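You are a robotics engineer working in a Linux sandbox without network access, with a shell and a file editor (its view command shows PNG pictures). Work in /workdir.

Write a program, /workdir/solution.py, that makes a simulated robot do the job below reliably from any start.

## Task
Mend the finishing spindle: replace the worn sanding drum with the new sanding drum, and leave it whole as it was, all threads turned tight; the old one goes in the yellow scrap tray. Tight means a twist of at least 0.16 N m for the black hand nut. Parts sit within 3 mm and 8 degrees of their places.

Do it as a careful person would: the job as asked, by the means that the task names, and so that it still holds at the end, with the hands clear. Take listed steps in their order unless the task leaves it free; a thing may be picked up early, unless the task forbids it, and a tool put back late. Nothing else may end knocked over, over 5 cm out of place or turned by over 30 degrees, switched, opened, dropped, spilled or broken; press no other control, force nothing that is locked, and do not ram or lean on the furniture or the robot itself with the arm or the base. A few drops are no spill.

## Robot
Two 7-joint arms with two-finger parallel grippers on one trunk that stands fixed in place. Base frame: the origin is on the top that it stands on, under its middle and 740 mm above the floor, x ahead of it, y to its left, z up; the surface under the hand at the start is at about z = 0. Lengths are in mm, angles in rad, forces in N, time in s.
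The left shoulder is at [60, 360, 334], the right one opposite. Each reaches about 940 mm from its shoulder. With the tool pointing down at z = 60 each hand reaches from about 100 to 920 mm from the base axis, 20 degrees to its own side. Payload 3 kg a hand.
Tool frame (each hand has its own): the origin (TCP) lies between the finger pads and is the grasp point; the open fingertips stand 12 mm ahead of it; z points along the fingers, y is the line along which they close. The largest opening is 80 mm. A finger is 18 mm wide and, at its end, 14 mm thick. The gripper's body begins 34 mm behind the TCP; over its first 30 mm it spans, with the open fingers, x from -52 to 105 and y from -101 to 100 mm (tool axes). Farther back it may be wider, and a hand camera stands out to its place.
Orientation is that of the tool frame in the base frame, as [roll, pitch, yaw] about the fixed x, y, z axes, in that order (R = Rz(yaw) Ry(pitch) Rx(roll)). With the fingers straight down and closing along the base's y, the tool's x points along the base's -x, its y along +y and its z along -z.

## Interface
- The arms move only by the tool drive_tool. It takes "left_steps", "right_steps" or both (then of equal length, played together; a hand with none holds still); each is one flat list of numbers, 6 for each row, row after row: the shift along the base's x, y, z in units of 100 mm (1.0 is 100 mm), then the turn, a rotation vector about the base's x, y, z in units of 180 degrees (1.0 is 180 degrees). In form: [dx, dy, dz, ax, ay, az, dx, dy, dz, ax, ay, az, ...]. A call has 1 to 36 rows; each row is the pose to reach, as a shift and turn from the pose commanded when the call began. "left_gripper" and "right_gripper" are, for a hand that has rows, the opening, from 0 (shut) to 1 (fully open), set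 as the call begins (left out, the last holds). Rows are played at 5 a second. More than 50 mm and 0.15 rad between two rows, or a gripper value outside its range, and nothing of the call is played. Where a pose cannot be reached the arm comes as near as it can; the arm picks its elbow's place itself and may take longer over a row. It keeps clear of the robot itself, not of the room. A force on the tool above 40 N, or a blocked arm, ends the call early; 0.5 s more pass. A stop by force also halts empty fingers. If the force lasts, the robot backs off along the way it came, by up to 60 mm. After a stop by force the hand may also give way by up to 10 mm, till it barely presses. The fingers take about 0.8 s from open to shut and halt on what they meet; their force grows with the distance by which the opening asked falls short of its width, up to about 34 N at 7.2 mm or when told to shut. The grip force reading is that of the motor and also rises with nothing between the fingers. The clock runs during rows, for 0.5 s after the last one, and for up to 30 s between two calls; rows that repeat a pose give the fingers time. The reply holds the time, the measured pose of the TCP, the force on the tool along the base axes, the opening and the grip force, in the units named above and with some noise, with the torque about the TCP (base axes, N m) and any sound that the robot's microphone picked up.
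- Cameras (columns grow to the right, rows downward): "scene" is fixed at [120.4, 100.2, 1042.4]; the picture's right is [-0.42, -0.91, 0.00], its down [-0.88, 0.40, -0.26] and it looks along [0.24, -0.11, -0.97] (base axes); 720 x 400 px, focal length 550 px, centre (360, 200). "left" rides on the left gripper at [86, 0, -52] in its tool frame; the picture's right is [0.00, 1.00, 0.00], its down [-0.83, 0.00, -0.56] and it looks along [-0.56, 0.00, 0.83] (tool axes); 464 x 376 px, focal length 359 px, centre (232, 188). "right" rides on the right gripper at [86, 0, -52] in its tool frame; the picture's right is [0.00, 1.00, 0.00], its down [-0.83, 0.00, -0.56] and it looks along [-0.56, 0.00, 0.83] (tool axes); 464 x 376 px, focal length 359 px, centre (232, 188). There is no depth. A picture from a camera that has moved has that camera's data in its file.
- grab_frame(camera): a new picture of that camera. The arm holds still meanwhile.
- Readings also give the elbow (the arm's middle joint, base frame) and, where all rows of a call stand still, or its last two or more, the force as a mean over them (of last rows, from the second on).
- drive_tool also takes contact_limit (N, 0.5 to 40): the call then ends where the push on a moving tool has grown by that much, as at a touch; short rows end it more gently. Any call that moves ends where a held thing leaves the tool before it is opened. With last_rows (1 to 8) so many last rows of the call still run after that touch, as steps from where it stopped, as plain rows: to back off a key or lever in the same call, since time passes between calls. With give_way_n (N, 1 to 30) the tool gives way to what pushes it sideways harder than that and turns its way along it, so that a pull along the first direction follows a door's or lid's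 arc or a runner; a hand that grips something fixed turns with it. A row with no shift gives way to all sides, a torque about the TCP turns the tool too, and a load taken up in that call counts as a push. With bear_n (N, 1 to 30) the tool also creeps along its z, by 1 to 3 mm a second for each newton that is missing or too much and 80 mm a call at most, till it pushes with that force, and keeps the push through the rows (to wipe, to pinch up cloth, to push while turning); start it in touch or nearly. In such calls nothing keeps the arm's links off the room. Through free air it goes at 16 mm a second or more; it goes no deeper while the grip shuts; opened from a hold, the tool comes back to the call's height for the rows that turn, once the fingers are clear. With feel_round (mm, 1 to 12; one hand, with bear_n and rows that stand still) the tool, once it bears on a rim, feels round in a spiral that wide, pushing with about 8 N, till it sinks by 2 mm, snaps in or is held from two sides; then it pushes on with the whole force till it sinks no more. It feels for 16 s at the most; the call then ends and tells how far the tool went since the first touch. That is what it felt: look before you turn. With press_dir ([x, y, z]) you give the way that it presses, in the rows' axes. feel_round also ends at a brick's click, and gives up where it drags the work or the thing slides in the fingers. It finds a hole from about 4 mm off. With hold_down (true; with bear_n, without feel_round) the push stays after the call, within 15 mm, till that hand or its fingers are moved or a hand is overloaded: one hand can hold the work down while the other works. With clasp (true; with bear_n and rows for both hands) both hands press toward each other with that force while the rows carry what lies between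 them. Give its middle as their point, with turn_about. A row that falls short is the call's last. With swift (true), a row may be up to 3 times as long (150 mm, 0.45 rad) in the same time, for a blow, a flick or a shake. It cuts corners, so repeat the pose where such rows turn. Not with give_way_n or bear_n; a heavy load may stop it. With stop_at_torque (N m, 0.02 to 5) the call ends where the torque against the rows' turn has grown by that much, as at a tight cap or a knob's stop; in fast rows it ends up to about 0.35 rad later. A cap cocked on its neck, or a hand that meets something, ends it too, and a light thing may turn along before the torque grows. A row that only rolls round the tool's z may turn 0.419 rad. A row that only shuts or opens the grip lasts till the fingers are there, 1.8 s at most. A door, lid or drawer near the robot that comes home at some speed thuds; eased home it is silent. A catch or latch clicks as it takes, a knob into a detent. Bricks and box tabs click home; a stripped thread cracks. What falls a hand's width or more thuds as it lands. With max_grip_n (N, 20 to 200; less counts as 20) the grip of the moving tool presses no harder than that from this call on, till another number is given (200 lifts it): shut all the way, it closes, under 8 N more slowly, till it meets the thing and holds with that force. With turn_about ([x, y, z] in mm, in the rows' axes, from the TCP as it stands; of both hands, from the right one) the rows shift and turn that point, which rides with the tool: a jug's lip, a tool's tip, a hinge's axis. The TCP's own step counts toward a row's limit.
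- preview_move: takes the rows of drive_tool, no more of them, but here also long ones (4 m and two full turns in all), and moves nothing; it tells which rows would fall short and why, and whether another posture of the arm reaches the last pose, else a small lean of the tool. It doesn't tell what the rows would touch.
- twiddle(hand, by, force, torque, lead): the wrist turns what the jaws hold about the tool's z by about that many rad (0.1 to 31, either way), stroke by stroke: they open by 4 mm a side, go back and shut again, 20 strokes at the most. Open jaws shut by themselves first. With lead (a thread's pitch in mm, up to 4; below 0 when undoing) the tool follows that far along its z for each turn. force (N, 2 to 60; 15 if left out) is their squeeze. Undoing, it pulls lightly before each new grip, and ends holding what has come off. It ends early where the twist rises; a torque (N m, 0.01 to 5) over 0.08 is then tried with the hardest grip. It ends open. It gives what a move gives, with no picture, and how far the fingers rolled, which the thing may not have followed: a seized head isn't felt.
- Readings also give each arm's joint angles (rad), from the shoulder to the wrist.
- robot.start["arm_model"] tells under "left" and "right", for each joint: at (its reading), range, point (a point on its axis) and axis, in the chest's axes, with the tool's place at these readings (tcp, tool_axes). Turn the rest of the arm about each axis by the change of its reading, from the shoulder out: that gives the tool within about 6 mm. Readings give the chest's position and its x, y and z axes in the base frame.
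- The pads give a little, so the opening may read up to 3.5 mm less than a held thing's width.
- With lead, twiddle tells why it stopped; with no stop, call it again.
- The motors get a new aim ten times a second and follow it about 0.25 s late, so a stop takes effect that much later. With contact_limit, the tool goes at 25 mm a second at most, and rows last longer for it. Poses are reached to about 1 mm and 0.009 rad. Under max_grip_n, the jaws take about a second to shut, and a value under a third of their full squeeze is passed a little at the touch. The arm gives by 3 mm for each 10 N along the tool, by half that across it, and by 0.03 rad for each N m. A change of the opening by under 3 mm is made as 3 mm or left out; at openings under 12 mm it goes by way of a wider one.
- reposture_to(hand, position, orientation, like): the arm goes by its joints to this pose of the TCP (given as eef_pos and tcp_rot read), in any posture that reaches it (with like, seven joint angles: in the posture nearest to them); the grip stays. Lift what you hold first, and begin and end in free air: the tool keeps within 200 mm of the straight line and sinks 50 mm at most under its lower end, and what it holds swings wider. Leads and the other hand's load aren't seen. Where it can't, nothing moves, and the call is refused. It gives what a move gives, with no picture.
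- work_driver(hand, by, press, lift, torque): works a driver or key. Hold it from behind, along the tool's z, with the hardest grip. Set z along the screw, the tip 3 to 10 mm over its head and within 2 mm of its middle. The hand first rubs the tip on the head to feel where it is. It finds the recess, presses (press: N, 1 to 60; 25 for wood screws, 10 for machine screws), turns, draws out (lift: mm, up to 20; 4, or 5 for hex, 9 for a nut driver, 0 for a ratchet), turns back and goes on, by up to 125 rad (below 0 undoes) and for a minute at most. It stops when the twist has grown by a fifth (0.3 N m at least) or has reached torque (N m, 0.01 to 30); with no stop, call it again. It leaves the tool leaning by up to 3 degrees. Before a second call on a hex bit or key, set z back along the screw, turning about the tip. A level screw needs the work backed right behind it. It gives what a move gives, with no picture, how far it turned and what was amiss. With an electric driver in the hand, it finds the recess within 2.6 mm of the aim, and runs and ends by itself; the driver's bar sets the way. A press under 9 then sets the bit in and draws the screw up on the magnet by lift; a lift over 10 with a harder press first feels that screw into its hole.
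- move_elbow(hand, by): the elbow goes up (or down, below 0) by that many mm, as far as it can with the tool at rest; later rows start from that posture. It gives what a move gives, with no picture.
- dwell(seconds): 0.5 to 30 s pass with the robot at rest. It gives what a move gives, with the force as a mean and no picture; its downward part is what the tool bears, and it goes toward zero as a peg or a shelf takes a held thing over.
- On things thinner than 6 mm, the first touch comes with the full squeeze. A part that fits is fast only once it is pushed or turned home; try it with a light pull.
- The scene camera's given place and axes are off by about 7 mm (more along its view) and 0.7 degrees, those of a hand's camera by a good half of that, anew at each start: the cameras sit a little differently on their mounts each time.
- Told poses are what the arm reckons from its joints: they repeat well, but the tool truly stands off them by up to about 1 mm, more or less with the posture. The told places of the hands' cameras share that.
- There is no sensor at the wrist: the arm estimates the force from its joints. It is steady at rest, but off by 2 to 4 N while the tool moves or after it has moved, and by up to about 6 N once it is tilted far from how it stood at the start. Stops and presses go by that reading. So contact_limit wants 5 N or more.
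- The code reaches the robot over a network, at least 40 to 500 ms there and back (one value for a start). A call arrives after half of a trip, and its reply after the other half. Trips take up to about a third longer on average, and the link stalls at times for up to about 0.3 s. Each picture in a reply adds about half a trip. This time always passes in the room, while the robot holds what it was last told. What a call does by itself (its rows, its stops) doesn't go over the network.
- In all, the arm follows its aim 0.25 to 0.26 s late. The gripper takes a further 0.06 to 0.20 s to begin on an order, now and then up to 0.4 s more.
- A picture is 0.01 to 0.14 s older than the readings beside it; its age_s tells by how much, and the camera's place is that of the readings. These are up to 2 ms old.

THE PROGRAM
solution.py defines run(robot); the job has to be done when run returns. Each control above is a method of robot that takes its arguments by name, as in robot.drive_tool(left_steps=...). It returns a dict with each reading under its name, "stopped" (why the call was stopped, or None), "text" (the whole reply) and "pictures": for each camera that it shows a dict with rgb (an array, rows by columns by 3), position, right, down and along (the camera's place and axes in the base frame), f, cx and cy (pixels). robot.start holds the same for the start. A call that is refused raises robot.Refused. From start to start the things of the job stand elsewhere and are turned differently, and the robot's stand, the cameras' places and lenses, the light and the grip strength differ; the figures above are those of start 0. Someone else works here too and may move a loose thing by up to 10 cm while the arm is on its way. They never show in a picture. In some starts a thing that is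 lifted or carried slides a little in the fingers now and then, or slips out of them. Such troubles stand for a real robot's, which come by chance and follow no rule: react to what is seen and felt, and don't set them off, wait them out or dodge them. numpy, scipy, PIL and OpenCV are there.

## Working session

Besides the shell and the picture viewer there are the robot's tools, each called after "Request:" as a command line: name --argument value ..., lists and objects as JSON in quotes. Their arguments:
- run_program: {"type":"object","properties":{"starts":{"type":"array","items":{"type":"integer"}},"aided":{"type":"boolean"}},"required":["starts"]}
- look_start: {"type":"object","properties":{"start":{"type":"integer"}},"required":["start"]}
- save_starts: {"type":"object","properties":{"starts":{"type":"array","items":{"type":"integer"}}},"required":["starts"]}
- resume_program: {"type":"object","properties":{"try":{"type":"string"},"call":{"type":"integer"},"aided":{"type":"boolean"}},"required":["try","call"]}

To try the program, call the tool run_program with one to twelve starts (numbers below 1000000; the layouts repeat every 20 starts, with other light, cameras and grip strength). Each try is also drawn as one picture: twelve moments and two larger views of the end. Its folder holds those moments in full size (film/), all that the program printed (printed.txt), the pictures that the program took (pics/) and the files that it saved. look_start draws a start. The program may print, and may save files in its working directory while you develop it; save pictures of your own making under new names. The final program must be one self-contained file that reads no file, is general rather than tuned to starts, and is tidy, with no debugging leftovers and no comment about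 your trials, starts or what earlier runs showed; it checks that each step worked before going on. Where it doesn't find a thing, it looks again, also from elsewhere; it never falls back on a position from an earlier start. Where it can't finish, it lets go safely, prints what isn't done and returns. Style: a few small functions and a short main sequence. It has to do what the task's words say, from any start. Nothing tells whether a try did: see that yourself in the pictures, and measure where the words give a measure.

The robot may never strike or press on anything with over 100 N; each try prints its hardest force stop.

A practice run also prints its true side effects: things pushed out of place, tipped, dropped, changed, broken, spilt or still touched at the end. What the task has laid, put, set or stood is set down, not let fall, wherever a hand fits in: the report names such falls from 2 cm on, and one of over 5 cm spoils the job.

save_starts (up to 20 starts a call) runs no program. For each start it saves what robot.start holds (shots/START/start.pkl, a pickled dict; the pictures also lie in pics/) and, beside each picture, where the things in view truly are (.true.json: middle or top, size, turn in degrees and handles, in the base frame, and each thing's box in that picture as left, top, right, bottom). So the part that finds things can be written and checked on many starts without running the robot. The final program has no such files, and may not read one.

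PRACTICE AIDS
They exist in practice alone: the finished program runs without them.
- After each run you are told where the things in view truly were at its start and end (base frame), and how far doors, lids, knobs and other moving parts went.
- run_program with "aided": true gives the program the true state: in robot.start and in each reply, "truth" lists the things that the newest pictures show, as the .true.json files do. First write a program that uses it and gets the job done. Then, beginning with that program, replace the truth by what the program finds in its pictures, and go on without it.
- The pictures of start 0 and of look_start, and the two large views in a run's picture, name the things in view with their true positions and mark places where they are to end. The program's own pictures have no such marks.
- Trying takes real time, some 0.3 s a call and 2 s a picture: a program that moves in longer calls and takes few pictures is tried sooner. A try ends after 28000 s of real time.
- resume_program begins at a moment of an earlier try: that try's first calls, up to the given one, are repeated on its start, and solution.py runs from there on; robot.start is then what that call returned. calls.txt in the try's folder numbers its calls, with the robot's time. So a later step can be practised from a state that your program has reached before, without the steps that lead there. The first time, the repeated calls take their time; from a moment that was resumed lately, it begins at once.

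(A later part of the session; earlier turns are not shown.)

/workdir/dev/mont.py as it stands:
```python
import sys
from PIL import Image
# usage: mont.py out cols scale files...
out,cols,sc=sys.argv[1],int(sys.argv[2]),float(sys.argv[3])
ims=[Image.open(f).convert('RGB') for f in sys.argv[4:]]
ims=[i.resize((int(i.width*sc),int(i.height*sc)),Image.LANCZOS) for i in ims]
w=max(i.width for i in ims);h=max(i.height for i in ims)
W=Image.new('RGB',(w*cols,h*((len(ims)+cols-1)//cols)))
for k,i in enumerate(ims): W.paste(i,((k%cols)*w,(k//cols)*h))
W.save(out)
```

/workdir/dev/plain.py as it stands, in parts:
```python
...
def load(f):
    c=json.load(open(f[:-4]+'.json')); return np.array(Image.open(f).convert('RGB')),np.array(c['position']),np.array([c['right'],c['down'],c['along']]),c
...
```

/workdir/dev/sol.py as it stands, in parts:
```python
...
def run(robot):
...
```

Request:
run_program --starts '[2000,2001,2002,2003,2004,2005,2006,2007,2008,2009]'

```text
start 2000: the program ran to its end; ended at 1036 s after 412 calls; force stops 0; side effects: none; picture: runs/068_start2000/film.png
truly, at the start (base frame, mm): new sanding drum middle [296.0, -122.0, 29.0], turned -14.0 degrees; polishing brush wheel middle [370.0, 60.0, 104.0], turned -90.0 degrees; steel flange middle [370.0, 60.0, 126.0], turned -90.0 degrees; black hand nut middle [370.0, 60.0, 141.0], turned -90.0 degrees; worn sanding drum middle [370.0, 60.0, 55.0], turned -90.0 degrees; scrap tray top [425.0, -115.0, 16.0], turned -90.0 degrees; spindle leaflet middle [630.0, 60.0, 133.0], turned -90.0 degrees; yellow scrap tray middle [425.0, -115.0, 25.0], turned -90.0 degrees; spindle stand middle [370.0, 60.0, 77.0], turned -90.0 degrees; orange buffing cloth middle [486.0,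 -369.0, 15.0], its own corners [[435.0, -349.0, 1.0], [372.0, -402.0, 12.0], [586.0, -337.0, 1.0], [544.0, -268.0, 1.0]], 30% lying open; spindle board middle [370.0, 60.0, 6.0], turned -90.0 degrees; blue work t-shirt middle [482.0, 543.0, 44.0], its own corners (two of the hem, then the upper outer ends) [[388.0, 535.0, 4.0], [492.0, 562.0, 2.0], [401.0, 414.0, 12.0], [413.0, 602.0, 1.0]], the middle of its top edge [592.0, 511.0, 4.0], 12% lying open
truly, at the end (base frame, mm): new sanding drum middle [369.0, 61.0, 55.0], turned -15.0 degrees; polishing brush wheel middle [369.0, 60.0, 104.0], turned -90.0 degrees; steel flange middle [369.0, 60.0, 126.0], turned -90.0 degrees; black hand nut middle [369.0, 60.0, 141.0], turned -88.0 degrees; worn sanding drum middle [426.0, -112.0, 33.0], turned -85.0 degrees; scrap tray top [425.0, -115.0, 16.0], turned -90.0 degrees; orange buffing cloth middle [486.0, -369.0, 15.0], its own corners [[435.0, -349.0, 1.0], [372.0, -402.0, 12.0], [586.0, -337.0, 1.0], [544.0, -268.0, 1.0]], 30% lying open
The new drum is fitted, the nut is tight and the worn drum is in the scrap tray.

start 2001: the program ran to its end; ended at 1196 s after 456 calls; force stops 0; side effects: none; picture: runs/068_start2001/film.png
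truly, at the start (base frame, mm): new sanding drum middle [291.0, -114.0, 29.0], turned -99.0 degrees; brass spacer middle [370.0, 60.0, 79.0], turned -90.0 degrees; polishing brush wheel middle [370.0, 60.0, 104.0], turned -90.0 degrees; steel flange middle [370.0, 60.0, 126.0], turned -90.0 degrees; black hand nut middle [370.0, 60.0, 141.0], turned -90.0 degrees; worn sanding drum middle [370.0, 60.0, 55.0], turned -90.0 degrees; scrap tray top [425.0, -115.0, 16.0], turned -90.0 degrees; spindle leaflet middle [636.0, 65.0, 133.0], turned -92.0 degrees; spindle stand middle [370.0, 60.0, 77.0], turned -90.0 degrees; yellow scrap tray middle [425.0, -115.0, 25.0], turned -90.0 degrees; blue work t-shirt middle [482.0, 543.0, 44.0], its own corners (two of the hem, then the upper outer ends) [[388.0, 535.0, 4.0], [492.0, 562.0, 2.0], [401.0, 414.0, 12.0], [413.0, 602.0, 1.0]], the middle of its top edge [592.0, 511.0, 4.0], 12% lying open; spindle board middle [370.0, 60.0, 6.0], turned -90.0 degrees; orange buffing cloth middle [486.0, -369.0, 15.0], its own corners [[435.0, -349.0, 1.0], [372.0, -402.0, 12.0], [586.0, -337.0, 1.0], [544.0, -268.0, 1.0]], 30% lying open
truly, at the end (base frame, mm): new sanding drum middle [370.0, 60.0, 55.0], turned -99.0 degrees; brass spacer middle [370.0, 61.0, 79.0], turned -77.0 degrees; polishing brush wheel middle [370.0, 61.0, 104.0], turned -91.0 degrees; steel flange middle [370.0, 60.0, 126.0], turned -90.0 degrees; black hand nut middle [370.0, 60.0, 141.0], turned -92.0 degrees; worn sanding drum middle [427.0, -116.0, 33.0], turned -69.0 degrees; scrap tray top [425.0, -115.0, 16.0], turned -90.0 degrees; blue work t-shirt middle [482.0, 543.0, 44.0], its own corners (two of the hem, then the upper outer ends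) [[388.0, 535.0, 4.0], [492.0, 562.0, 2.0], [401.0, 414.0, 12.0], [413.0, 602.0, 1.0]], the middle of its top edge [592.0, 511.0, 4.0], 12% lying open; orange buffing cloth middle [486.0, -369.0, 15.0], its own corners [[435.0, -349.0, 1.0], [372.0, -402.0, 12.0], [586.0, -337.0, 1.0], [544.0, -268.0, 1.0]], 30% lying open
brush wheel: it slipped out of the fingers; trying again
brush wheel: it slipped out of the fingers; trying again
The new drum is fitted, the nut is tight and the worn drum is in the scrap tray.

start 2002: the program ran to its end; ended at 1029 s after 407 calls; force stops 0; side effects: none; picture: runs/068_start2002/film.png
truly, at the start (base frame, mm): new sanding drum middle [222.0, -72.0, 27.0], turned 106.0 degrees; polishing brush wheel middle [370.0, 110.0, 104.0], turned -90.0 degrees; steel flange middle [370.0, 110.0, 126.0], turned -90.0 degrees; black hand nut middle [370.0, 110.0, 141.0], turned -90.0 degrees; worn sanding drum middle [370.0, 110.0, 55.0], turned -90.0 degrees; scrap tray top [425.0, -65.0, 16.0], turned -90.0 degrees; spindle leaflet middle [634.0, 56.0, 133.0], turned -92.0 degrees; blue work t-shirt middle [482.0, 593.0, 44.0], its own corners (two of the hem, then the upper outer ends) [[388.0, 585.0, 4.0], [492.0, 612.0, 2.0], [401.0, 464.0, 12.0], [413.0, 652.0, 1.0]], the middle of its top edge [592.0, 561.0, 4.0], 12% lying open; orange buffing cloth middle [486.0, -319.0, 15.0], its own corners [[435.0, -299.0, 1.0], [372.0, -352.0, 12.0], [586.0, -287.0, 1.0], [544.0, -218.0, 1.0]], 30% lying open; yellow scrap tray middle [425.0, -65.0, 25.0], turned -90.0 degrees
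truly, at the end (base frame, mm): new sanding drum middle [370.0, 110.0, 55.0], turned 105.0 degrees; polishing brush wheel middle [370.0, 110.0, 104.0], turned -90.0 degrees; steel flange middle [370.0, 110.0, 126.0], turned -90.0 degrees; black hand nut middle [370.0, 110.0, 141.0], turned -92.0 degrees; worn sanding drum middle [426.0, -67.0, 33.0], turned -89.0 degrees; scrap tray top [425.0, -65.0, 16.0], turned -90.0 degrees; blue work t-shirt middle [482.0, 593.0, 44.0], its own corners (two of the hem, then the upper outer ends) [[388.0, 585.0, 4.0], [492.0, 612.0, 2.0], [401.0, 464.0, 12.0], [413.0, 652.0, 1.0]], the middle of its top edge [592.0, 561.0, 4.0], 12% lying open; orange buffing cloth middle [486.0, -319.0, 15.0], its own corners [[435.0, -299.0, 1.0], [372.0, -352.0, 12.0], [586.0, -287.0, 1.0], [544.0, -218.0, 1.0]], 30% lying open
The new drum is fitted, the nut is tight and the worn drum is in the scrap tray.

start 2003: the program ran to its end; ended at 1343 s after 591 calls; force stops 0; side effects: none; picture: runs/068_start2003/film.png
truly, at the start (base frame, mm): new sanding drum middle [284.0, -148.0, 29.0], turned 69.0 degrees; polishing brush wheel middle [370.0, 10.0, 104.0], turned -90.0 degrees; steel flange middle [370.0, 10.0, 126.0], turned -90.0 degrees; black hand nut middle [370.0, 10.0, 141.0], turned -90.0 degrees; worn sanding drum middle [370.0, 10.0, 55.0], turned -90.0 degrees; scrap tray top [425.0, -165.0, 16.0], turned -90.0 degrees; yellow scrap tray middle [425.0, -165.0, 25.0], turned -90.0 degrees; orange buffing cloth middle [486.0, -419.0, 15.0], its own corners [[435.0, -399.0, 1.0], [372.0, -452.0, 12.0], [586.0, -387.0, 1.0], [544.0, -318.0, 1.0]], 30% lying open; spindle leaflet middle [635.0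, 10.0, 133.0], turned -91.0 degrees; spindle stand middle [370.0, 10.0, 77.0], turned -90.0 degrees; spindle board middle [370.0, 10.0, 6.0], turned -90.0 degrees
truly, at the end (base frame, mm): new sanding drum middle [370.0, 10.0, 55.0], turned 125.0 degrees; polishing brush wheel middle [370.0, 10.0, 104.0], turned -91.0 degrees; worn sanding drum middle [427.0, -166.0, 33.0], turned -90.0 degrees; scrap tray top [425.0, -165.0, 16.0], turned -90.0 degrees; blue work t-shirt middle [482.0, 493.0, 44.0], its own corners (two of the hem, then the upper outer ends) [[388.0, 485.0, 4.0], [492.0, 512.0, 2.0], [401.0, 364.0, 12.0], [413.0, 552.0, 1.0]], the middle of its top edge [592.0, 461.0, 4.0], 12% lying open; orange buffing cloth middle [486.0, -419.0, 15.0], its own corners [[435.0, -399.0, 1.0], [372.0, -452.0, 12.0], [586.0, -387.0, 1.0], [544.0, -318.0, 1.0]], 30% lying open
flange: it slipped out of the fingers; trying again
new drum: it slipped out of the fingers; trying again
new drum: it slipped out of the fingers; trying again
spacer: it slipped out of the fingers; trying again
spacer: it slipped out of the fingers; trying again
flange: it slipped out of the fingers; trying again
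The new drum is fitted, the nut is tight and the worn drum is in the scrap tray.

start 2004: the program ran to its end; ended at 1101 s after 412 calls; force stops 0; side effects: none; picture: runs/068_start2004/film.png
truly, at the start (base frame, mm): new sanding drum middle [205.0, -120.0, 29.0], turned 142.0 degrees; polishing brush wheel middle [270.0, 10.0, 104.0], turned -90.0 degrees; steel flange middle [270.0, 10.0, 126.0], turned -90.0 degrees; black hand nut middle [270.0, 10.0, 141.0], turned -90.0 degrees; scrap tray top [325.0, -165.0, 16.0], turned -90.0 degrees; spindle leaflet middle [539.0, -6.0, 133.0], turned -90.0 degrees; orange buffing cloth middle [386.0, -419.0, 15.0], its own corners [[335.0, -399.0, 1.0], [272.0, -452.0, 12.0], [486.0, -387.0, 1.0], [444.0, -318.0, 1.0]], 30% lying open; spindle stand middle [270.0, 10.0, 77.0], turned -90.0 degrees
truly, at the end (base frame, mm): polishing brush wheel middle [270.0, 10.0, 104.0], turned -90.0 degrees; steel flange middle [271.0, 10.0, 126.0], turned -90.0 degrees; black hand nut middle [270.0, 10.0, 141.0], turned -114.0 degrees; worn sanding drum middle [327.0, -166.0, 33.0], turned -89.0 degrees; scrap tray top [325.0, -165.0, 16.0], turned -90.0 degrees; blue work t-shirt middle [382.0, 493.0, 44.0], its own corners (two of the hem, then the upper outer ends) [[288.0, 485.0, 4.0], [392.0, 512.0, 2.0], [301.0, 364.0, 12.0], [313.0, 552.0, 1.0]], the middle of its top edge [492.0, 461.0, 4.0], 12% lying open; orange buffing cloth middle [386.0, -419.0, 15.0], its own corners [[335.0, -399.0, 1.0], [272.0, -452.0, 12.0], [486.0, -387.0, 1.0], [444.0, -318.0, 1.0]], 30% lying open
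The new drum is fitted, the nut is tight and the worn drum is in the scrap tray.

start 2005: the program ran to its end; ended at 1146 s after 442 calls; force stops 0; side effects: none; picture: runs/068_start2005/film.png
truly, at the start (base frame, mm): new sanding drum middle [235.0, -125.0, 29.0], turned -90.0 degrees; polishing brush wheel middle [320.0, 10.0, 104.0], turned -90.0 degrees; steel flange middle [320.0, 10.0, 126.0], turned -90.0 degrees; black hand nut middle [320.0, 10.0, 141.0], turned -90.0 degrees; scrap tray top [375.0, -165.0, 16.0], turned -90.0 degrees; spindle leaflet middle [583.0, 12.0, 133.0], turned -88.0 degrees; orange buffing cloth middle [436.0, -419.0, 15.0], its own corners [[385.0, -399.0, 1.0], [322.0, -452.0, 12.0], [536.0, -387.0, 1.0], [494.0, -318.0, 1.0]], 30% lying open; spindle stand middle [320.0, 10.0, 77.0], turned -90.0 degrees; yellow scrap tray middle [375.0, -165.0, 25.0], turned -90.0 degrees; spindle board middle [320.0, 10.0, 6.0], turned -90.0 degrees
truly, at the end (base frame, mm): polishing brush wheel middle [320.0, 9.0, 104.0], turned -90.0 degrees; steel flange middle [320.0, 10.0, 126.0], turned -90.0 degrees; black hand nut middle [320.0, 10.0, 141.0], turned -92.0 degrees; worn sanding drum middle [377.0, -166.0, 33.0], turned -90.0 degrees; scrap tray top [375.0, -165.0, 16.0], turned -90.0 degrees; blue work t-shirt middle [432.0, 493.0, 44.0], its own corners (two of the hem, then the upper outer ends) [[338.0, 485.0, 4.0], [442.0, 512.0, 2.0], [351.0, 364.0, 12.0], [363.0, 552.0, 1.0]], the middle of its top edge [542.0, 461.0, 4.0], 12% lying open; orange buffing cloth middle [436.0, -419.0, 15.0], its own corners [[385.0, -399.0, 1.0], [322.0, -452.0, 12.0], [536.0, -387.0, 1.0], [494.0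, -318.0, 1.0]], 30% lying open
new drum: the left hand met something; trying again
new drum: it was not where it had been; trying again
The new drum is fitted, the nut is tight and the worn drum is in the scrap tray.

start 2006: the program ran to its end; ended at 1052 s after 404 calls; force stops 0; side effects: none; picture: runs/068_start2006/film.png
truly, at the start (base frame, mm): new sanding drum middle [248.0, -217.0, 29.0], turned -123.0 degrees; polishing brush wheel middle [370.0, -40.0, 104.0], turned -90.0 degrees; steel flange middle [370.0, -40.0, 126.0], turned -90.0 degrees; black hand nut middle [370.0, -40.0, 141.0], turned -90.0 degrees; worn sanding drum middle [370.0, -40.0, 55.0], turned -90.0 degrees; scrap tray top [425.0, -215.0, 16.0], turned -90.0 degrees; spindle leaflet middle [628.0, -48.0, 133.0], turned -89.0 degrees; orange buffing cloth middle [486.0, -469.0, 15.0], its own corners [[435.0, -449.0, 1.0], [372.0, -502.0, 12.0], [586.0, -437.0, 1.0], [544.0, -368.0, 1.0]], 30% lying open; spindle stand middle [370.0, -40.0, 77.0], turned -90.0 degrees; spindle board middle [370.0, -40.0, 6.0], turned -90.0 degrees; yellow scrap tray middle [425.0, -215.0, 25.0], turned -90.0 degrees
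truly, at the end (base frame, mm): new sanding drum middle [370.0, -38.0, 55.0], turned -122.0 degrees; polishing brush wheel middle [370.0, -39.0, 104.0], turned -89.0 degrees; steel flange middle [370.0, -39.0, 126.0], turned -88.0 degrees; black hand nut middle [370.0, -39.0, 141.0], turned 137.0 degrees; worn sanding drum middle [428.0, -216.0, 33.0], turned -89.0 degrees; scrap tray top [425.0, -215.0, 16.0], turned -90.0 degrees; blue work t-shirt middle [482.0, 443.0, 44.0], its own corners (two of the hem, then the upper outer ends) [[388.0, 435.0, 4.0], [492.0, 462.0, 2.0], [401.0, 314.0, 12.0], [413.0, 502.0, 1.0]], the middle of its top edge [592.0, 411.0, 4.0], 12% lying open; orange buffing cloth middle [486.0, -469.0, 15.0], its own corners [[435.0, -449.0, 1.0], [372.0, -502.0, 12.0], [586.0, -437.0, 1.0], [544.0, -368.0, 1.0]], 30% lying open
The new drum is fitted, the nut is tight and the worn drum is in the scrap tray.

start 2007: the program ran to its end; ended at 1100 s after 444 calls; force stops 0; side effects: none; picture: runs/068_start2007/film.png
truly, at the start (base frame, mm): new sanding drum middle [246.0, -122.0, 29.0], turned -86.0 degrees; polishing brush wheel middle [370.0, 60.0, 104.0], turned -90.0 degrees; steel flange middle [370.0, 60.0, 126.0], turned -90.0 degrees; black hand nut middle [370.0, 60.0, 141.0], turned -90.0 degrees; scrap tray top [425.0, -115.0, 16.0], turned -90.0 degrees; spindle leaflet middle [634.0, 72.0, 133.0], turned -88.0 degrees; spindle stand middle [370.0, 60.0, 77.0], turned -90.0 degrees; orange buffing cloth middle [486.0, -369.0, 15.0], its own corners [[435.0, -349.0, 1.0], [372.0, -402.0, 12.0], [586.0, -337.0, 1.0], [544.0, -268.0, 1.0]], 30% lying open; spindle board middle [370.0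, 60.0, 6.0], turned -90.0 degrees; blue work t-shirt middle [482.0, 543.0, 44.0], its own corners (two of the hem, then the upper outer ends) [[388.0, 535.0, 4.0], [493.0, 561.0, 2.0], [401.0, 414.0, 12.0], [413.0, 602.0, 1.0]], the middle of its top edge [592.0, 511.0, 4.0], 12% lying open; yellow scrap tray middle [425.0, -115.0, 25.0], turned -90.0 degrees
truly, at the end (base frame, mm): polishing brush wheel middle [369.0, 61.0, 104.0], turned -92.0 degrees; steel flange middle [369.0, 61.0, 126.0], turned -90.0 degrees; black hand nut middle [369.0, 61.0, 141.0], turned -114.0 degrees; worn sanding drum middle [428.0, -114.0, 33.0], turned -79.0 degrees; scrap tray top [425.0, -115.0, 16.0], turned -90.0 degrees; blue work t-shirt middle [482.0, 543.0, 44.0], its own corners (two of the hem, then the upper outer ends) [[388.0, 535.0, 4.0], [493.0, 561.0, 2.0], [401.0, 414.0, 12.0], [413.0, 602.0, 1.0]], the middle of its top edge [592.0, 511.0, 4.0], 12% lying open; orange buffing cloth middle [486.0, -369.0, 15.0], its own corners [[435.0, -349.0, 1.0], [372.0, -402.0, 12.0], [586.0, -337.0, 1.0], [544.0, -268.0, 1.0]], 30% lying open
worn drum: it slipped out of the fingers; trying again
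new drum: it slipped out of the fingers; trying again
The new drum is fitted, the nut is tight and the worn drum is in the scrap tray.

start 2008: the program ran to its end; ended at 1111 s after 439 calls; force stops 0; side effects: none; picture: runs/068_start2008/film.png
truly, at the start (base frame, mm): new sanding drum middle [301.0, 10.0, 29.0], turned 50.0 degrees; polishing brush wheel middle [370.0, 160.0, 104.0], turned -90.0 degrees; steel flange middle [370.0, 160.0, 126.0], turned -90.0 degrees; black hand nut middle [370.0, 160.0, 141.0], turned -90.0 degrees; worn sanding drum middle [370.0, 160.0, 55.0], turned -90.0 degrees; scrap tray top [425.0, -15.0, 16.0], turned -90.0 degrees; spindle leaflet middle [628.0, 220.0, 133.0], turned -91.0 degrees; yellow scrap tray middle [425.0, -15.0, 25.0], turned -90.0 degrees; spindle stand middle [370.0, 160.0, 77.0], turned -90.0 degrees; blue work t-shirt middle [482.0, 643.0, 44.0], its own corners (two of the hem, then the upper outer ends) [[388.0, 635.0, 4.0], [493.0, 661.0, 2.0], [401.0, 514.0, 12.0], [413.0, 702.0, 1.0]], the middle of its top edge [592.0, 611.0, 4.0], 12% lying open; spindle board middle [370.0, 160.0, 6.0], turned -90.0 degrees; orange buffing cloth middle [486.0, -269.0, 15.0], its own corners [[435.0, -249.0, 1.0], [372.0, -302.0, 12.0], [586.0, -237.0, 1.0], [544.0, -168.0, 1.0]], 30% lying open
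truly, at the end (base frame, mm): new sanding drum middle [371.0, 160.0, 55.0], turned 47.0 degrees; polishing brush wheel middle [370.0, 160.0, 104.0], turned -90.0 degrees; steel flange middle [370.0, 160.0, 126.0], turned -89.0 degrees; black hand nut middle [370.0, 160.0, 141.0], turned 66.0 degrees; worn sanding drum middle [426.0, -16.0, 33.0], turned -89.0 degrees; scrap tray top [425.0, -15.0, 16.0], turned -90.0 degrees; orange buffing cloth middle [486.0, -269.0, 15.0], its own corners [[435.0, -249.0, 1.0], [372.0, -302.0, 12.0], [586.0, -237.0, 1.0], [544.0, -168.0, 1.0]], 30% lying open
hand nut: it slipped out of the fingers; trying again
hand nut: it was not where it had been; trying again
The new drum is fitted, the nut is tight and the worn drum is in the scrap tray.

start 2009: the program ran to its end; ended at 1031 s after 408 calls; force stops 0; side effects: none; picture: runs/068_start2009/film.png
truly, at the start (base frame, mm): new sanding drum middle [307.0, -75.0, 29.0], turned 18.0 degrees; polishing brush wheel middle [370.0, 60.0, 104.0], turned -90.0 degrees; steel flange middle [370.0, 60.0, 126.0], turned -90.0 degrees; black hand nut middle [370.0, 60.0, 141.0], turned -90.0 degrees; worn sanding drum middle [370.0, 60.0, 55.0], turned -90.0 degrees; spindle leaflet middle [627.0, 82.0, 133.0], turned -90.0 degrees; yellow scrap tray middle [425.0, -115.0, 25.0], turned -90.0 degrees; orange buffing cloth middle [486.0, -369.0, 15.0], its own corners [[435.0, -349.0, 1.0], [372.0, -402.0, 12.0], [586.0, -337.0, 1.0], [544.0, -268.0, 1.0]], 30% lying open
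truly, at the end (base frame, mm): new sanding drum middle [370.0, 60.0, 55.0], turned 17.0 degrees; polishing brush wheel middle [370.0, 60.0, 104.0], turned -90.0 degrees; steel flange middle [370.0, 60.0, 126.0], turned -90.0 degrees; black hand nut middle [370.0, 60.0, 141.0], turned -92.0 degrees; worn sanding drum middle [428.0, -115.0, 33.0], turned -89.0 degrees; scrap tray top [425.0, -115.0, 16.0], turned -90.0 degrees; orange buffing cloth middle [486.0, -369.0, 15.0], its own corners [[435.0, -349.0, 1.0], [372.0, -402.0, 12.0], [586.0, -337.0, 1.0], [544.0, -268.0, 1.0]], 30% lying open
The new drum is fitted, the nut is tight and the worn drum is in the scrap tray.
```

```bash
cd /workdir && cat > dev/ends.py <<'EOF'
import sys,glob,json,subprocess,numpy as np
F=[]
for r in sorted(glob.glob(f'/workdir/runs/{sys.argv[1]}_*')):
    P=sorted(glob.glob(r+'/pics/*_left.png')); C=[json.load(open(p[:-4]+'.json')) for p in P]
    side=[p for p,c in zip(P,C) if abs(c['right'][0])>.9 and c['position'][2]>200]
    F+=[side[-1],P[-3],P[-2]]
subprocess.run(['python3','/workdir/dev/mont.py','/workdir/tmp/m.png','6','0.5']+F)
EOF
python3 dev/ends.py 068; for s in 2006 2008; do grep -B4 twiddle runs/068_start$s/calls.txt | tail -8 | tr '\n' ';'; tail -1 runs/068_start$s/calls.txt; done
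```

```text
--;372 842.6 s drive_tool;373 843.6 s drive_tool;374 846.3 s drive_tool;375 848.1 s drive_tool;376 914.6 s twiddle;377 977.1 s twiddle;378 1013.8 s twiddle;404 1051.5 s drive_tool
--;408 910.6 s drive_tool;409 911.6 s drive_tool;410 914.3 s drive_tool;411 916.3 s drive_tool;412 982.2 s twiddle;413 1045.8 s twiddle;414 1071.9 s twiddle;439 1111.1 s drive_tool
```

View /workdir/tmp/m.png

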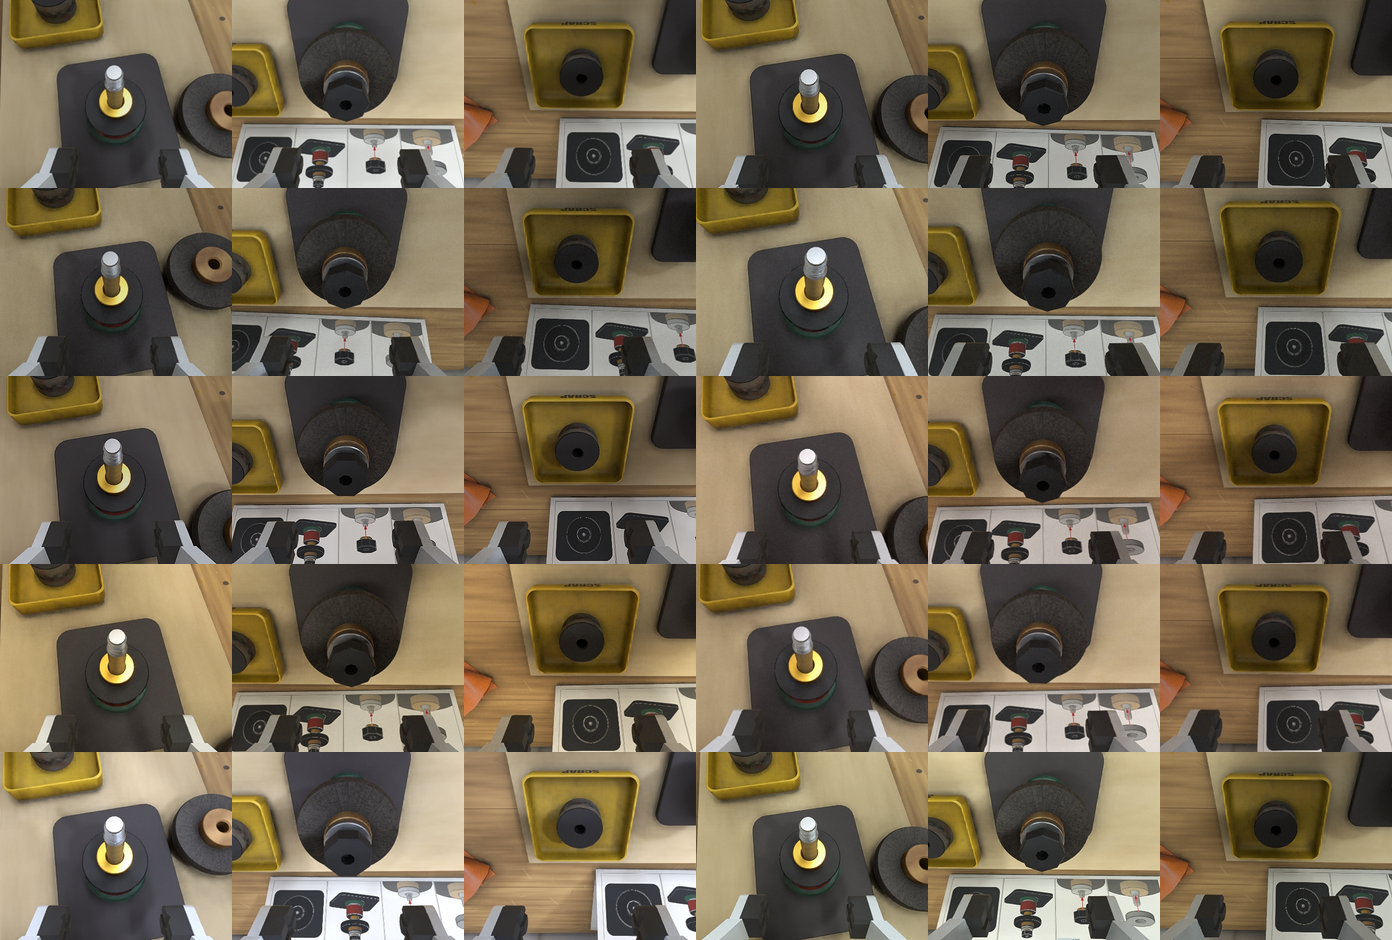

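```bash
cd /workdir && cmp solution.py dev/sol.py && cmp solution.py dev/sol_v068.py && echo same && wc -l solution.py && python -m py_compile solution.py && grep -n "open(\|np.load\|pickle\|imwrite\|imread\|truth\|\.save(" solution.py; sed -n 1,430p solution.py
```

```text
same
842 solution.py
"""Mend the finishing spindle: swap the worn sanding drum for the new one.

Nut, flange and wheel are gripped from above, the spacer and the drums from the side. The right
hand takes the wheel, which waits too near the left shoulder; the left hand does the rest. Things
are found by fitting their outlines to pictures from the hand's camera.
Lengths are in mm. The place of a thing is its foot, the middle of its underside.
"""
from contextlib import suppress
from dataclasses import dataclass, replace

import cv2
import numpy as np
from scipy.spatial.transform import Rotation

BEYOND, ABOVE, LEANING, SIDE = 114, 90, 58, 38   # degrees by which the fingers dip below level in a grip


@dataclass(frozen=True)
class Thing:
    name: str
    colour: str            # of its top face
    radius: float          # of that face, over the corners if it has any
    wall: tuple            # heights above the foot of the lower and upper edge of that face's wall
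    bore: float = 0
    corners: int = 0
    oblong: float = 1      # short side over long side
    brim: float = 0        # radius of a wider body below
    seat: float = 0        # height of the foot on the spindle
    top_grip: float = 0    # height of the TCP above the foot in a grip from above
    side_grip: float = 0   # the same from the side, for what sits too deep on the shaft for that
    rest: tuple = (0, 0)   # where it waits on the board, from the spindle
    flank: str = ""        # colour of the wall, if it can come to lie on that
    lying: bool = False
    dips: tuple = ((ABOVE, ABOVE), (LEANING, LEANING), (SIDE, SIDE))   # grips and releases that leave it upright

    def narrowest(self):
        return 2 * self.radius * self.oblong * (np.cos(np.pi / self.corners) if self.corners else 1)

    def reach(self):
        return max(self.radius, self.brim)

    def fallen(self):
        """The part's other shapes: on its wall it is an oblong from above; upside down, the nut shows its collar."""
        radius, length = self.narrowest() / 2, self.wall[1] - self.wall[0]
        if self.flank:
            yield replace(self, colour=self.flank, radius=radius * 2 ** 0.5, wall=(radius, radius), bore=0, corners=4,
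                          oblong=length / (2 * radius), top_grip=radius + 4, side_grip=radius + 5, rest=WORN.rest,
                          dips=((LEANING, BEYOND), (ABOVE, ABOVE if self is NUT else SIDE), (SIDE, BEYOND)), lying=True)
        if self is NUT:
            yield replace(self, colour="yellow", radius=11, wall=(15, 20), corners=0, top_grip=14, side_grip=17,
                          rest=(60, 140), dips=((SIDE, BEYOND), (ABOVE, ABOVE), (LEANING, LEANING)))


NUT = Thing("hand nut", "dark", 18, (5, 20), 5, corners=8, seat=131, top_grip=19, rest=(112, 215), flank="dark")
FLANGE = Thing("flange", "grey", 20, (0, 8), 6.4, seat=122, top_grip=13.5, rest=(112, 135), flank="grey")
WHEEL = Thing("brush wheel", "wood", 21, (26, 36), 6.2, brim=47.5, seat=86, top_grip=39, rest=(-118, -20),
              dips=Thing.dips[:2])
SPACER = Thing("spacer", "yellow", 13.7, (0, 14), 7, seat=72, top_grip=14, side_grip=16.5, rest=(45, 105),
               flank="yellow")
WORN = Thing("worn drum", "dark", 27.5, (0, 34), 6.2, seat=38, top_grip=30, side_grip=28, rest=(45, 180), flank="grey")
NEW = replace(WORN, name="new drum", flank="red")
TIP = Thing("shaft's tip", "steel", 4.1, (0, 1), seat=141, top_grip=15, side_grip=15)
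TRAY = Thing("scrap tray", "yellow", 90, (0, 26), corners=4, oblong=0.92)
STAND = Thing("spindle stand", "dark", 105, (0, 12), corners=4, oblong=0.87)

STEPS = [(NUT, "rest"), (FLANGE, "rest"), (WHEEL, "rest"), (SPACER, "rest"), (WORN, "tray"),
         (NEW, "spindle"), (SPACER, "spindle"), (WHEEL, "spindle"), (FLANGE, "spindle"), (NUT, "spindle")]

BOARD_Z, BOARD_HALF = 12, (140, 260)
PLATE_Z, PLATE_HALF = 24, (65, 75)
LEAFLET_X, LEAFLET_UP = 158, (-0.81, 0, 0.59)   # its lower edge, from the spindle; the normal of its face
THREAD_Z, PITCH = 140, 1.5                # where the nut meets its thread; the thread's pitch
TIGHT, LOOSEN = 0.35, 0.9                 # N m
CRUISE_Z = 200                            # at this height of the TCP any load clears the spindle
ROBOT_POSTS = [(15, 0, 60, 999), (60, 360, 100, 999), (60, -360, 100, 999)]   # x, y, radius, top
GAP_Y = 80                                # from here on to the left, the hand is clear of the mast
LOOKOUT = np.array([380.0, 50.0, 380.0])
WRIST, FOLDED = 200, 300                  # from the TCP back to the wrist; its least distance from the shoulder
FAINT, LIKELY, CLEAR = 0.45, 0.6, 0.75    # degrees of likeness
TRIES, BUMPS = 16, 6                      # for a step; for a hand in the whole job

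# Tests on log brightness, log red/green and log green/blue, all taken relative to the board.
COLOURS = {
    "dark": lambda light, red, yellow: (light < -0.5) & (yellow < -0.06) & (-0.22 < red) & (red < 0.15),
    "grey": lambda light, red, yellow: (light > -0.7) & (yellow < -0.08) & (abs(red) < 0.22),
    "red": lambda light, red, yellow: red > 0.4,
    "steel": lambda light, red, yellow: (light > -0.6) & (yellow < -0.1),
    "yellow": lambda light, red, yellow: (yellow + light.clip(0) > 0.25) & (red < 0.35) | (light > 0.2),
    "wood": lambda light, red, yellow: (red > 0.04) & (red < 0.4) & (yellow > -0.08),
}


class Setback(Exception):
    """A step went wrong in a way that another try can mend."""


class Failure(Exception):
    """The job cannot go on."""


# ---------------------------------------------------------------- geometry

def pointing(heading, dip):
    """Tool axes with the fingers along a heading, dipped below level (degrees), camera on top."""
    return Rotation.from_euler("yz", [90 + dip, heading], degrees=True).as_matrix() * [-1, -1, 1]


def downward(yaw=0.0):
    return pointing(180 + yaw, ABOVE)


UP = np.array([0.0, 0.0, 1.0])
OVERVIEW = pointing(180, 62)
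SIDEWAYS = pointing(-100, SIDE)


def span(reach, step):
    return np.arange(-reach, reach + step / 2, step)


def grid(*axes):
    return np.stack(np.meshgrid(*axes, indexing="ij"), -1).reshape(-1, len(axes))


def patch(reach, step):
    return grid(span(reach, step), span(reach, step), [0])


def spokes(count, first=0.0):
    angles = first + np.arange(count) * 2 * np.pi / count
    return np.c_[np.cos(angles), np.sin(angles), np.zeros(count)]


def apart(a, b):
    """Distance as seen from above."""
    return np.linalg.norm(a[..., :2] - b[..., :2], axis=-1)


def at_height(place, z):
    return np.array([place[0], place[1], z])


def grasp(thing, turn):
    """From a thing's foot to the TCP that holds it; leaning fingers reach lower with their corners."""
    lean = at_height(turn[:, 2], 0)
    if turn is SIDEWAYS and thing.side_grip:
        return thing.side_grip * UP - 4 * lean
    return (thing.top_grip + min(3, 7 * np.linalg.norm(lean))) * UP


def hover(thing, turn):
    """From a thing's foot to the TCP that has it in the middle of the picture."""
    return np.array([-22.0, 0.0, 180.0]) if thing is TRAY else grasp(thing, turn) - 58 * turn[:, 2]


def opening_for(thing):
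    return float(np.clip(2 * thing.radius + 20, 48, 76))


def gripper_points(opening):
    """Points on the fingers, body, camera and wrist, in the tool frame."""
    half = opening / 2
    return np.vstack([grid([-9, 9], [-half - 14, -half, half, half + 14], [12]),
                      grid([-9, 9], [-half - 30, half + 30], [-18]),
                      grid([-22, 0, 22], span(100, 10), [-34]),
                      grid([-31, 31], span(100, 10), np.arange(-110, -40, 10)),
                      grid([-52, 60, 84, 108], [-15, 0, 15], [-40]),
                      *(55 * spokes(12) + (0, 0, z) for z in np.arange(-240, -100, 20))])


# ---------------------------------------------------------------- seeing

def log_colours(rgb):
    r, g, b = cv2.split(np.log(cv2.GaussianBlur(np.float32(rgb), (0, 0), 0.9) + 6))
    return np.dstack([(r + g + b) / 3, r - g, g - b])


def board_colour(rgb):
    """The board is the brightest large surface in the near half of an overview."""
    colours = log_colours(rgb[:len(rgb) // 2]).reshape(-1, 3)
    return np.median(colours[colours[:, 0] > np.percentile(colours[:, 0], 65)], axis=0)


@dataclass
class View:
    """A picture in log colours, with the place and axes of its camera."""
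    image: np.ndarray
    focal: float
    centre: np.ndarray
    place: np.ndarray
    axes: np.ndarray

    def pixels(self, points):
        seen = (points - self.place) @ self.axes.T
        return np.float32(self.centre + self.focal * seen[..., :2] / np.maximum(seen[..., 2:], 1))

    def colours(self, points):
        return cv2.remap(self.image, self.pixels(points), None, cv2.INTER_LINEAR, borderValue=(np.nan,) * 3)

    def shows(self, colour, points):
        return COLOURS[colour](*np.moveaxis(self.colours(points), -1, 0))

    def change(self, points, across):
        return np.nan_to_num(self.colours(points + across) - self.colours(points - across))

    def contrast(self, points, across):
        return np.linalg.norm(self.change(points, across) * [1, 1.5, 1.5], axis=-1)


def fit_mount(view, opening):
    """The camera's true place and axes in the tool frame, from the edges of the dark finger pads."""
    points, outward = [], []
    for side in (-1, 1):
        for along in np.linspace(0, 1, 8):
            points += [[9, side * (opening / 2 + 3.5 + 4.5 * along), 9],
                       [9, side * (opening / 2 + 9), 10.5 * along - 3.5]]
            outward += [[0, 0, 1.5], [0, side, 0]]
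    middle = np.mean(points, axis=0)
    swept = np.radians(np.cross(view.axes[2], points - middle))
    error = np.zeros(4)
    for reach, step, roll, gap in ((15, 1, 0, 0.9), (1.6, 0.4, 1.6, 0.5), (0.4, 0.1, 0.4, 0.35)):
        errors = error + grid(*[span(reach, step)] * 2, span(2 * reach, 2 * step), span(roll, 2 * step))
        edges = points - errors[:, None, :3] @ view.axes - errors[:, None, 3:] * swept
        rises = view.change(edges, gap * np.array(outward))[..., 0]
        best = np.tanh(2 * gap * rises).mean(1).argmax()
        error = errors[best]
    if (rises[best] > 0.15).mean() < 0.75:
        return None
    roll = Rotation.from_rotvec(np.radians(error[3]) * view.axes[2])
    return middle + roll.apply(view.place + error[:3] @ view.axes - middle), roll.apply(view.axes)


def outlines(thing):
    """The rim of a thing's top face and its outward normals, for each way it may be turned."""
    if not thing.corners:
        return [(thing.radius * spokes(32), spokes(32))]
    half = np.pi / thing.corners
    rays, normals = spokes(32, np.pi / 32 - half), spokes(thing.corners).repeat(32 // thing.corners, axis=0)
    rim = thing.radius * np.cos(half) * rays / (rays * normals).sum(1, keepdims=True) * (thing.oblong, 1, 1)
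    if thing.lying:
        rim[:, 2] = np.sqrt(np.abs(thing.wall[1] ** 2 - rim[:, 1] ** 2))
    angles = np.arange(0, 180 if thing.oblong < 1 else 360 / thing.corners, 5)
    return [(turn.apply(rim), turn.apply(normals)) for turn in Rotation.from_rotvec(np.radians(angles[:, None]) * UP)]


def silhouette(view, thing, feet, rim, normals):
    points = feet[:, None] + rim
    wall_shows = ((view.place - points) * normals).sum(-1, keepdims=True) > 0
    return points + np.where(wall_shows, thing.wall[0] - 2 * rim[:, 2:], thing.wall[1]) * UP


def likeness(view, thing, feet, rim, normals):
    """From 0 to 1 for each foot: face and brim have their colours, and silhouette and bore stand out.
    Deep on the shaft the bore is hidden. On board and table the face's colour must end at the silhouette."""
    tops, gap = feet[:, None] + thing.wall[1] * UP, (1 + thing.radius / 8) * normals
    coloured = view.shows(thing.colour, tops + rim * np.resize([0.65, 0.8], (32, 1)))
    if thing.brim:
        coloured &= view.shows("dark", feet[:, None] + 0.85 * thing.brim * normals + thing.wall[0] * UP)
    edge = silhouette(view, thing, feet, rim, normals)
    score = coloured.mean(1) * np.tanh(5 * view.contrast(edge, gap)).mean(1)
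    spill = view.shows(thing.colour, edge + 1.5 * gap).mean(1)
    if not thing.bore:
        return score * (1 - spill) ** 2 if thing.lying else score
    bore = np.percentile(np.tanh(4 * view.contrast(tops + 0.35 * rim[::4], 0.35 * rim[::4])), 30, axis=1)
    if thing.side_grip:
        bore[feet[:, 2] >= thing.seat] = 1
    return score * (0.4 + 0.6 * bore) * (1 - 0.6 * spill * (feet[:, 2] < PLATE_Z))


def sharpness(view, thing, feet, rim, normals):
    """For each foot, how exactly rim, silhouette and bore lie on edges of the picture."""
    tops = feet[:, None] + thing.wall[1] * UP
    across = 1.5 * np.linalg.norm(tops[0] - view.place) / view.focal * normals
    edges = [tops + rim, silhouette(view, thing, feet, rim, normals)]
    if thing.bore:
        edges.append(tops + rim * thing.bore / thing.radius)
    return sum(np.sqrt(view.contrast(edge, across) + 0.05).mean(1) for edge in edges)


def best_foot(rate, view, thing, feet):
    scores = np.max([rate(view, thing, feet, *outline) for outline in outlines(thing)], axis=0)
    return feet[scores.argmax()], scores.max()


def locate(view, thing, feet):
    """The thing's exact foot near the likeliest of these feet, and how much it looks like the thing."""
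    foot, score = best_foot(likeness, view, thing, feet)
    reach = 4 + thing.radius / 8
    for reach, step in ((reach, reach / 12), (0.7, 0.1)):
        foot, _ = best_foot(sharpness, view, thing, foot + patch(reach, step))
    return foot, score


def recognise(view, thing, feet):
    """As locate, but tells the shape too: a fallen one only if that is clear and the upright one is not."""
    finds, loose = [(*locate(view, thing, feet), thing)], feet[feet[:, 2] <= PLATE_Z]
    if finds[0][1] < CLEAR and len(loose):
        fallen = [(*locate(view, shape, loose), shape) for shape in thing.fallen()]
        finds += [find for find in fallen if find[1] > CLEAR]
    return max(finds, key=lambda find: find[1])


# ---------------------------------------------------------------- a hand and its camera

class Hand:
    def __init__(self, robot, name):
        self.robot, self.name = robot, name
        self.load, self.dip, self.tint, self.bumps = None, ABOVE, None, 0
        self.read(robot.start)
        picture, model = robot.start["pictures"][name], robot.start["arm_model"][name]
        self.mount = ((picture["position"] - self.place) @ self.turn,
                      np.array([picture["right"], picture["down"], picture["along"]]) @ self.turn)
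        self.optics = picture["f"], np.array([picture["cx"], picture["cy"]]) - 0.5
        self.easy_posture = robot.start[f"{name}_joint angles"]
        self.shoulder = np.array(model["point"][0])
        self.roll_sense = np.sign(np.dot(model["axis"][6], model["tool_axes"][2]))

    def read(self, reply):
        self.place = np.array(reply[f"{self.name}_eef_pos"], float)
        self.turn = Rotation.from_euler("xyz", reply[f"{self.name}_tcp_rot"]).as_matrix()
        self.opening, self.squeeze = reply[f"{self.name}_grip_width"], reply[f"{self.name}_grip_force"]
        self.roll = reply[f"{self.name}_joint angles"][6]
        return reply.get("stopped")

    def holds(self, part):
        return self.squeeze > 8 and self.opening > part.narrowest() - 7

    def drive(self, rows, **options):
        return self.read(self.robot.drive_tool(**{f"{self.name}_steps": np.ravel(rows).tolist()}, **options))

    def grip(self, opening):
        self.load = None
        self.drive(np.zeros(6), **{f"{self.name}_gripper": opening / 80}, max_grip_n=30)

    def twiddle(self, sense, torque):
        """Turn the nut along its thread till something ends it; tells what did."""
        start = self.place[2]
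        for _ in range(8):
            stopped = self.read(self.robot.twiddle(hand=self.name, by=20 * sense, force=20, torque=torque,
                                                   lead=PITCH * sense)) or ""
            if stopped and "no room" not in stopped or abs(self.place[2] - start) > 15:
                break
        return stopped

    def swing_and_roll(self, turn):
        """Split a change of orientation so that the wrist rolls the way its joint has room for."""
        swing = Rotation.align_vectors([turn[:, 2]], [self.turn[:, 2]])[0]
        rest = (swing.as_matrix() @ self.turn).T @ turn
        rolls = np.arctan2(rest[1, 0], rest[0, 0]) + np.array([0, -2, 2]) * np.pi
        roll = min(rolls, key=lambda roll: abs(self.roll + self.roll_sense * roll - self.easy_posture[6]))
        return swing.as_rotvec(), roll * self.turn[:, 2]

    def go(self, place, turn, step=35, **options):
        """One straight move; tells why it was stopped, if it was."""
        shift, (swing, roll) = place - self.place, self.swing_and_roll(turn)
        count = int(min(34, max(np.linalg.norm(shift) / step, np.linalg.norm([swing, roll]) / 0.14))) + 1
        shares = np.minimum(np.arange(1, count + 2) / count, 1)[:, None]
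        turns = Rotation.from_rotvec(shares * swing) * Rotation.from_rotvec(shares * roll)
        stopped = self.drive(np.c_[shares * shift / 100, turns.as_rotvec() / np.pi], **options)
        if self.load and not self.holds(self.load):
            self.load = None
            raise Setback("it slipped out of the fingers")
        return stopped

    def move(self, place, turn, within=3.0, **options):
        for _ in range(2):
            stopped = self.go(place, turn, **options)
            if stopped:
                self.bumps += 1
                raise (Setback if self.bumps <= BUMPS else Failure)(f"the {self.name} hand met something")
            if np.linalg.norm(self.place - place) < within:
                return
        if np.linalg.norm(self.place - place) > 8:
            raise Failure(f"the {self.name} hand cannot reach {place.round()}")

    def rise(self, step=35):
        if self.place[2] < CRUISE_Z - 3:
            self.move(at_height(self.place, CRUISE_Z), self.turn, step=step)

    def travel(self, place, turn):
        """Up, across and warily down, unless the hand is all but there."""
        if apart(place, self.place) > 20 or np.abs(turn - self.turn).max() > 0.1:
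            self.rise()
            if place[2] < CRUISE_Z:
                self.move(at_height(place, CRUISE_Z), turn)
        self.move(place, turn, within=0.5, **({"contact_limit": 15} if place[2] < CRUISE_Z else {}))

    def lower(self, z, force):
        """Lower the load, slowly at last, till it bears on something; tells how far above z that is."""
        for _ in range(9):
            before = self.place[2]
            goal, step = (z + 8, 4) if before > z + 11 else (z - 14, 1.5)
            touched = self.go(at_height(self.place, goal), self.turn, step=step, contact_limit=force)
            if self.place[2] < z + 2 or touched and (before - self.place[2] < 0.7 or "its limit" in touched):
                break
        return self.place[2] - z

    def unwind(self):
        """High up and empty-handed, bring back the elbow, which wanders in a long run of moves."""
        if not self.load:
            with suppress(self.robot.Refused):
                angles = Rotation.from_matrix(self.turn).as_euler("xyz")
                self.read(self.robot.reposture_to(hand=self.name, position=self.place.tolist(),
                                                  orientation=angles.tolist(), like=list(self.easy_posture)))

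    def soar(self, near):
        """Go out from between the shoulders, then high up, as near over this place as the arm goes with ease."""
        bounds = [(x, self.shoulder[1] + y, LOOKOUT[2]) for x, y in ((260, -510), (400, 510))]
        if self.place[0] < 240:
            self.travel(at_height(np.clip(self.place, *bounds), CRUISE_Z), self.turn)
        self.travel(np.clip(near, *bounds), OVERVIEW)
        self.unwind()

    def withdraw(self, middle):
        """Wait high up beside the work, out of the other hand's way."""
        side = np.sign(self.shoulder[1])
        waiting = np.array([400, middle[1] + side * 560, LOOKOUT[2]])
        if side * (waiting - self.place)[1] > 30:
            self.soar((400, self.place[1], 0))
            for place in np.linspace(self.place, waiting, 2 + int(apart(waiting, self.place) / 250))[1:]:
                self.move(place, downward(side * 20))
                self.unwind()

    def picture(self):
        return self.robot.grab_frame(camera=self.name)["pictures"][self.name]["rgb"]

    def look(self):
        """A view in the base frame, with the fingers blanked out."""
        view = View(log_colours(self.picture()) - self.tint, *self.optics,
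                    self.place + self.turn @ self.mount[0], self.mount[1] @ self.turn.T)
```

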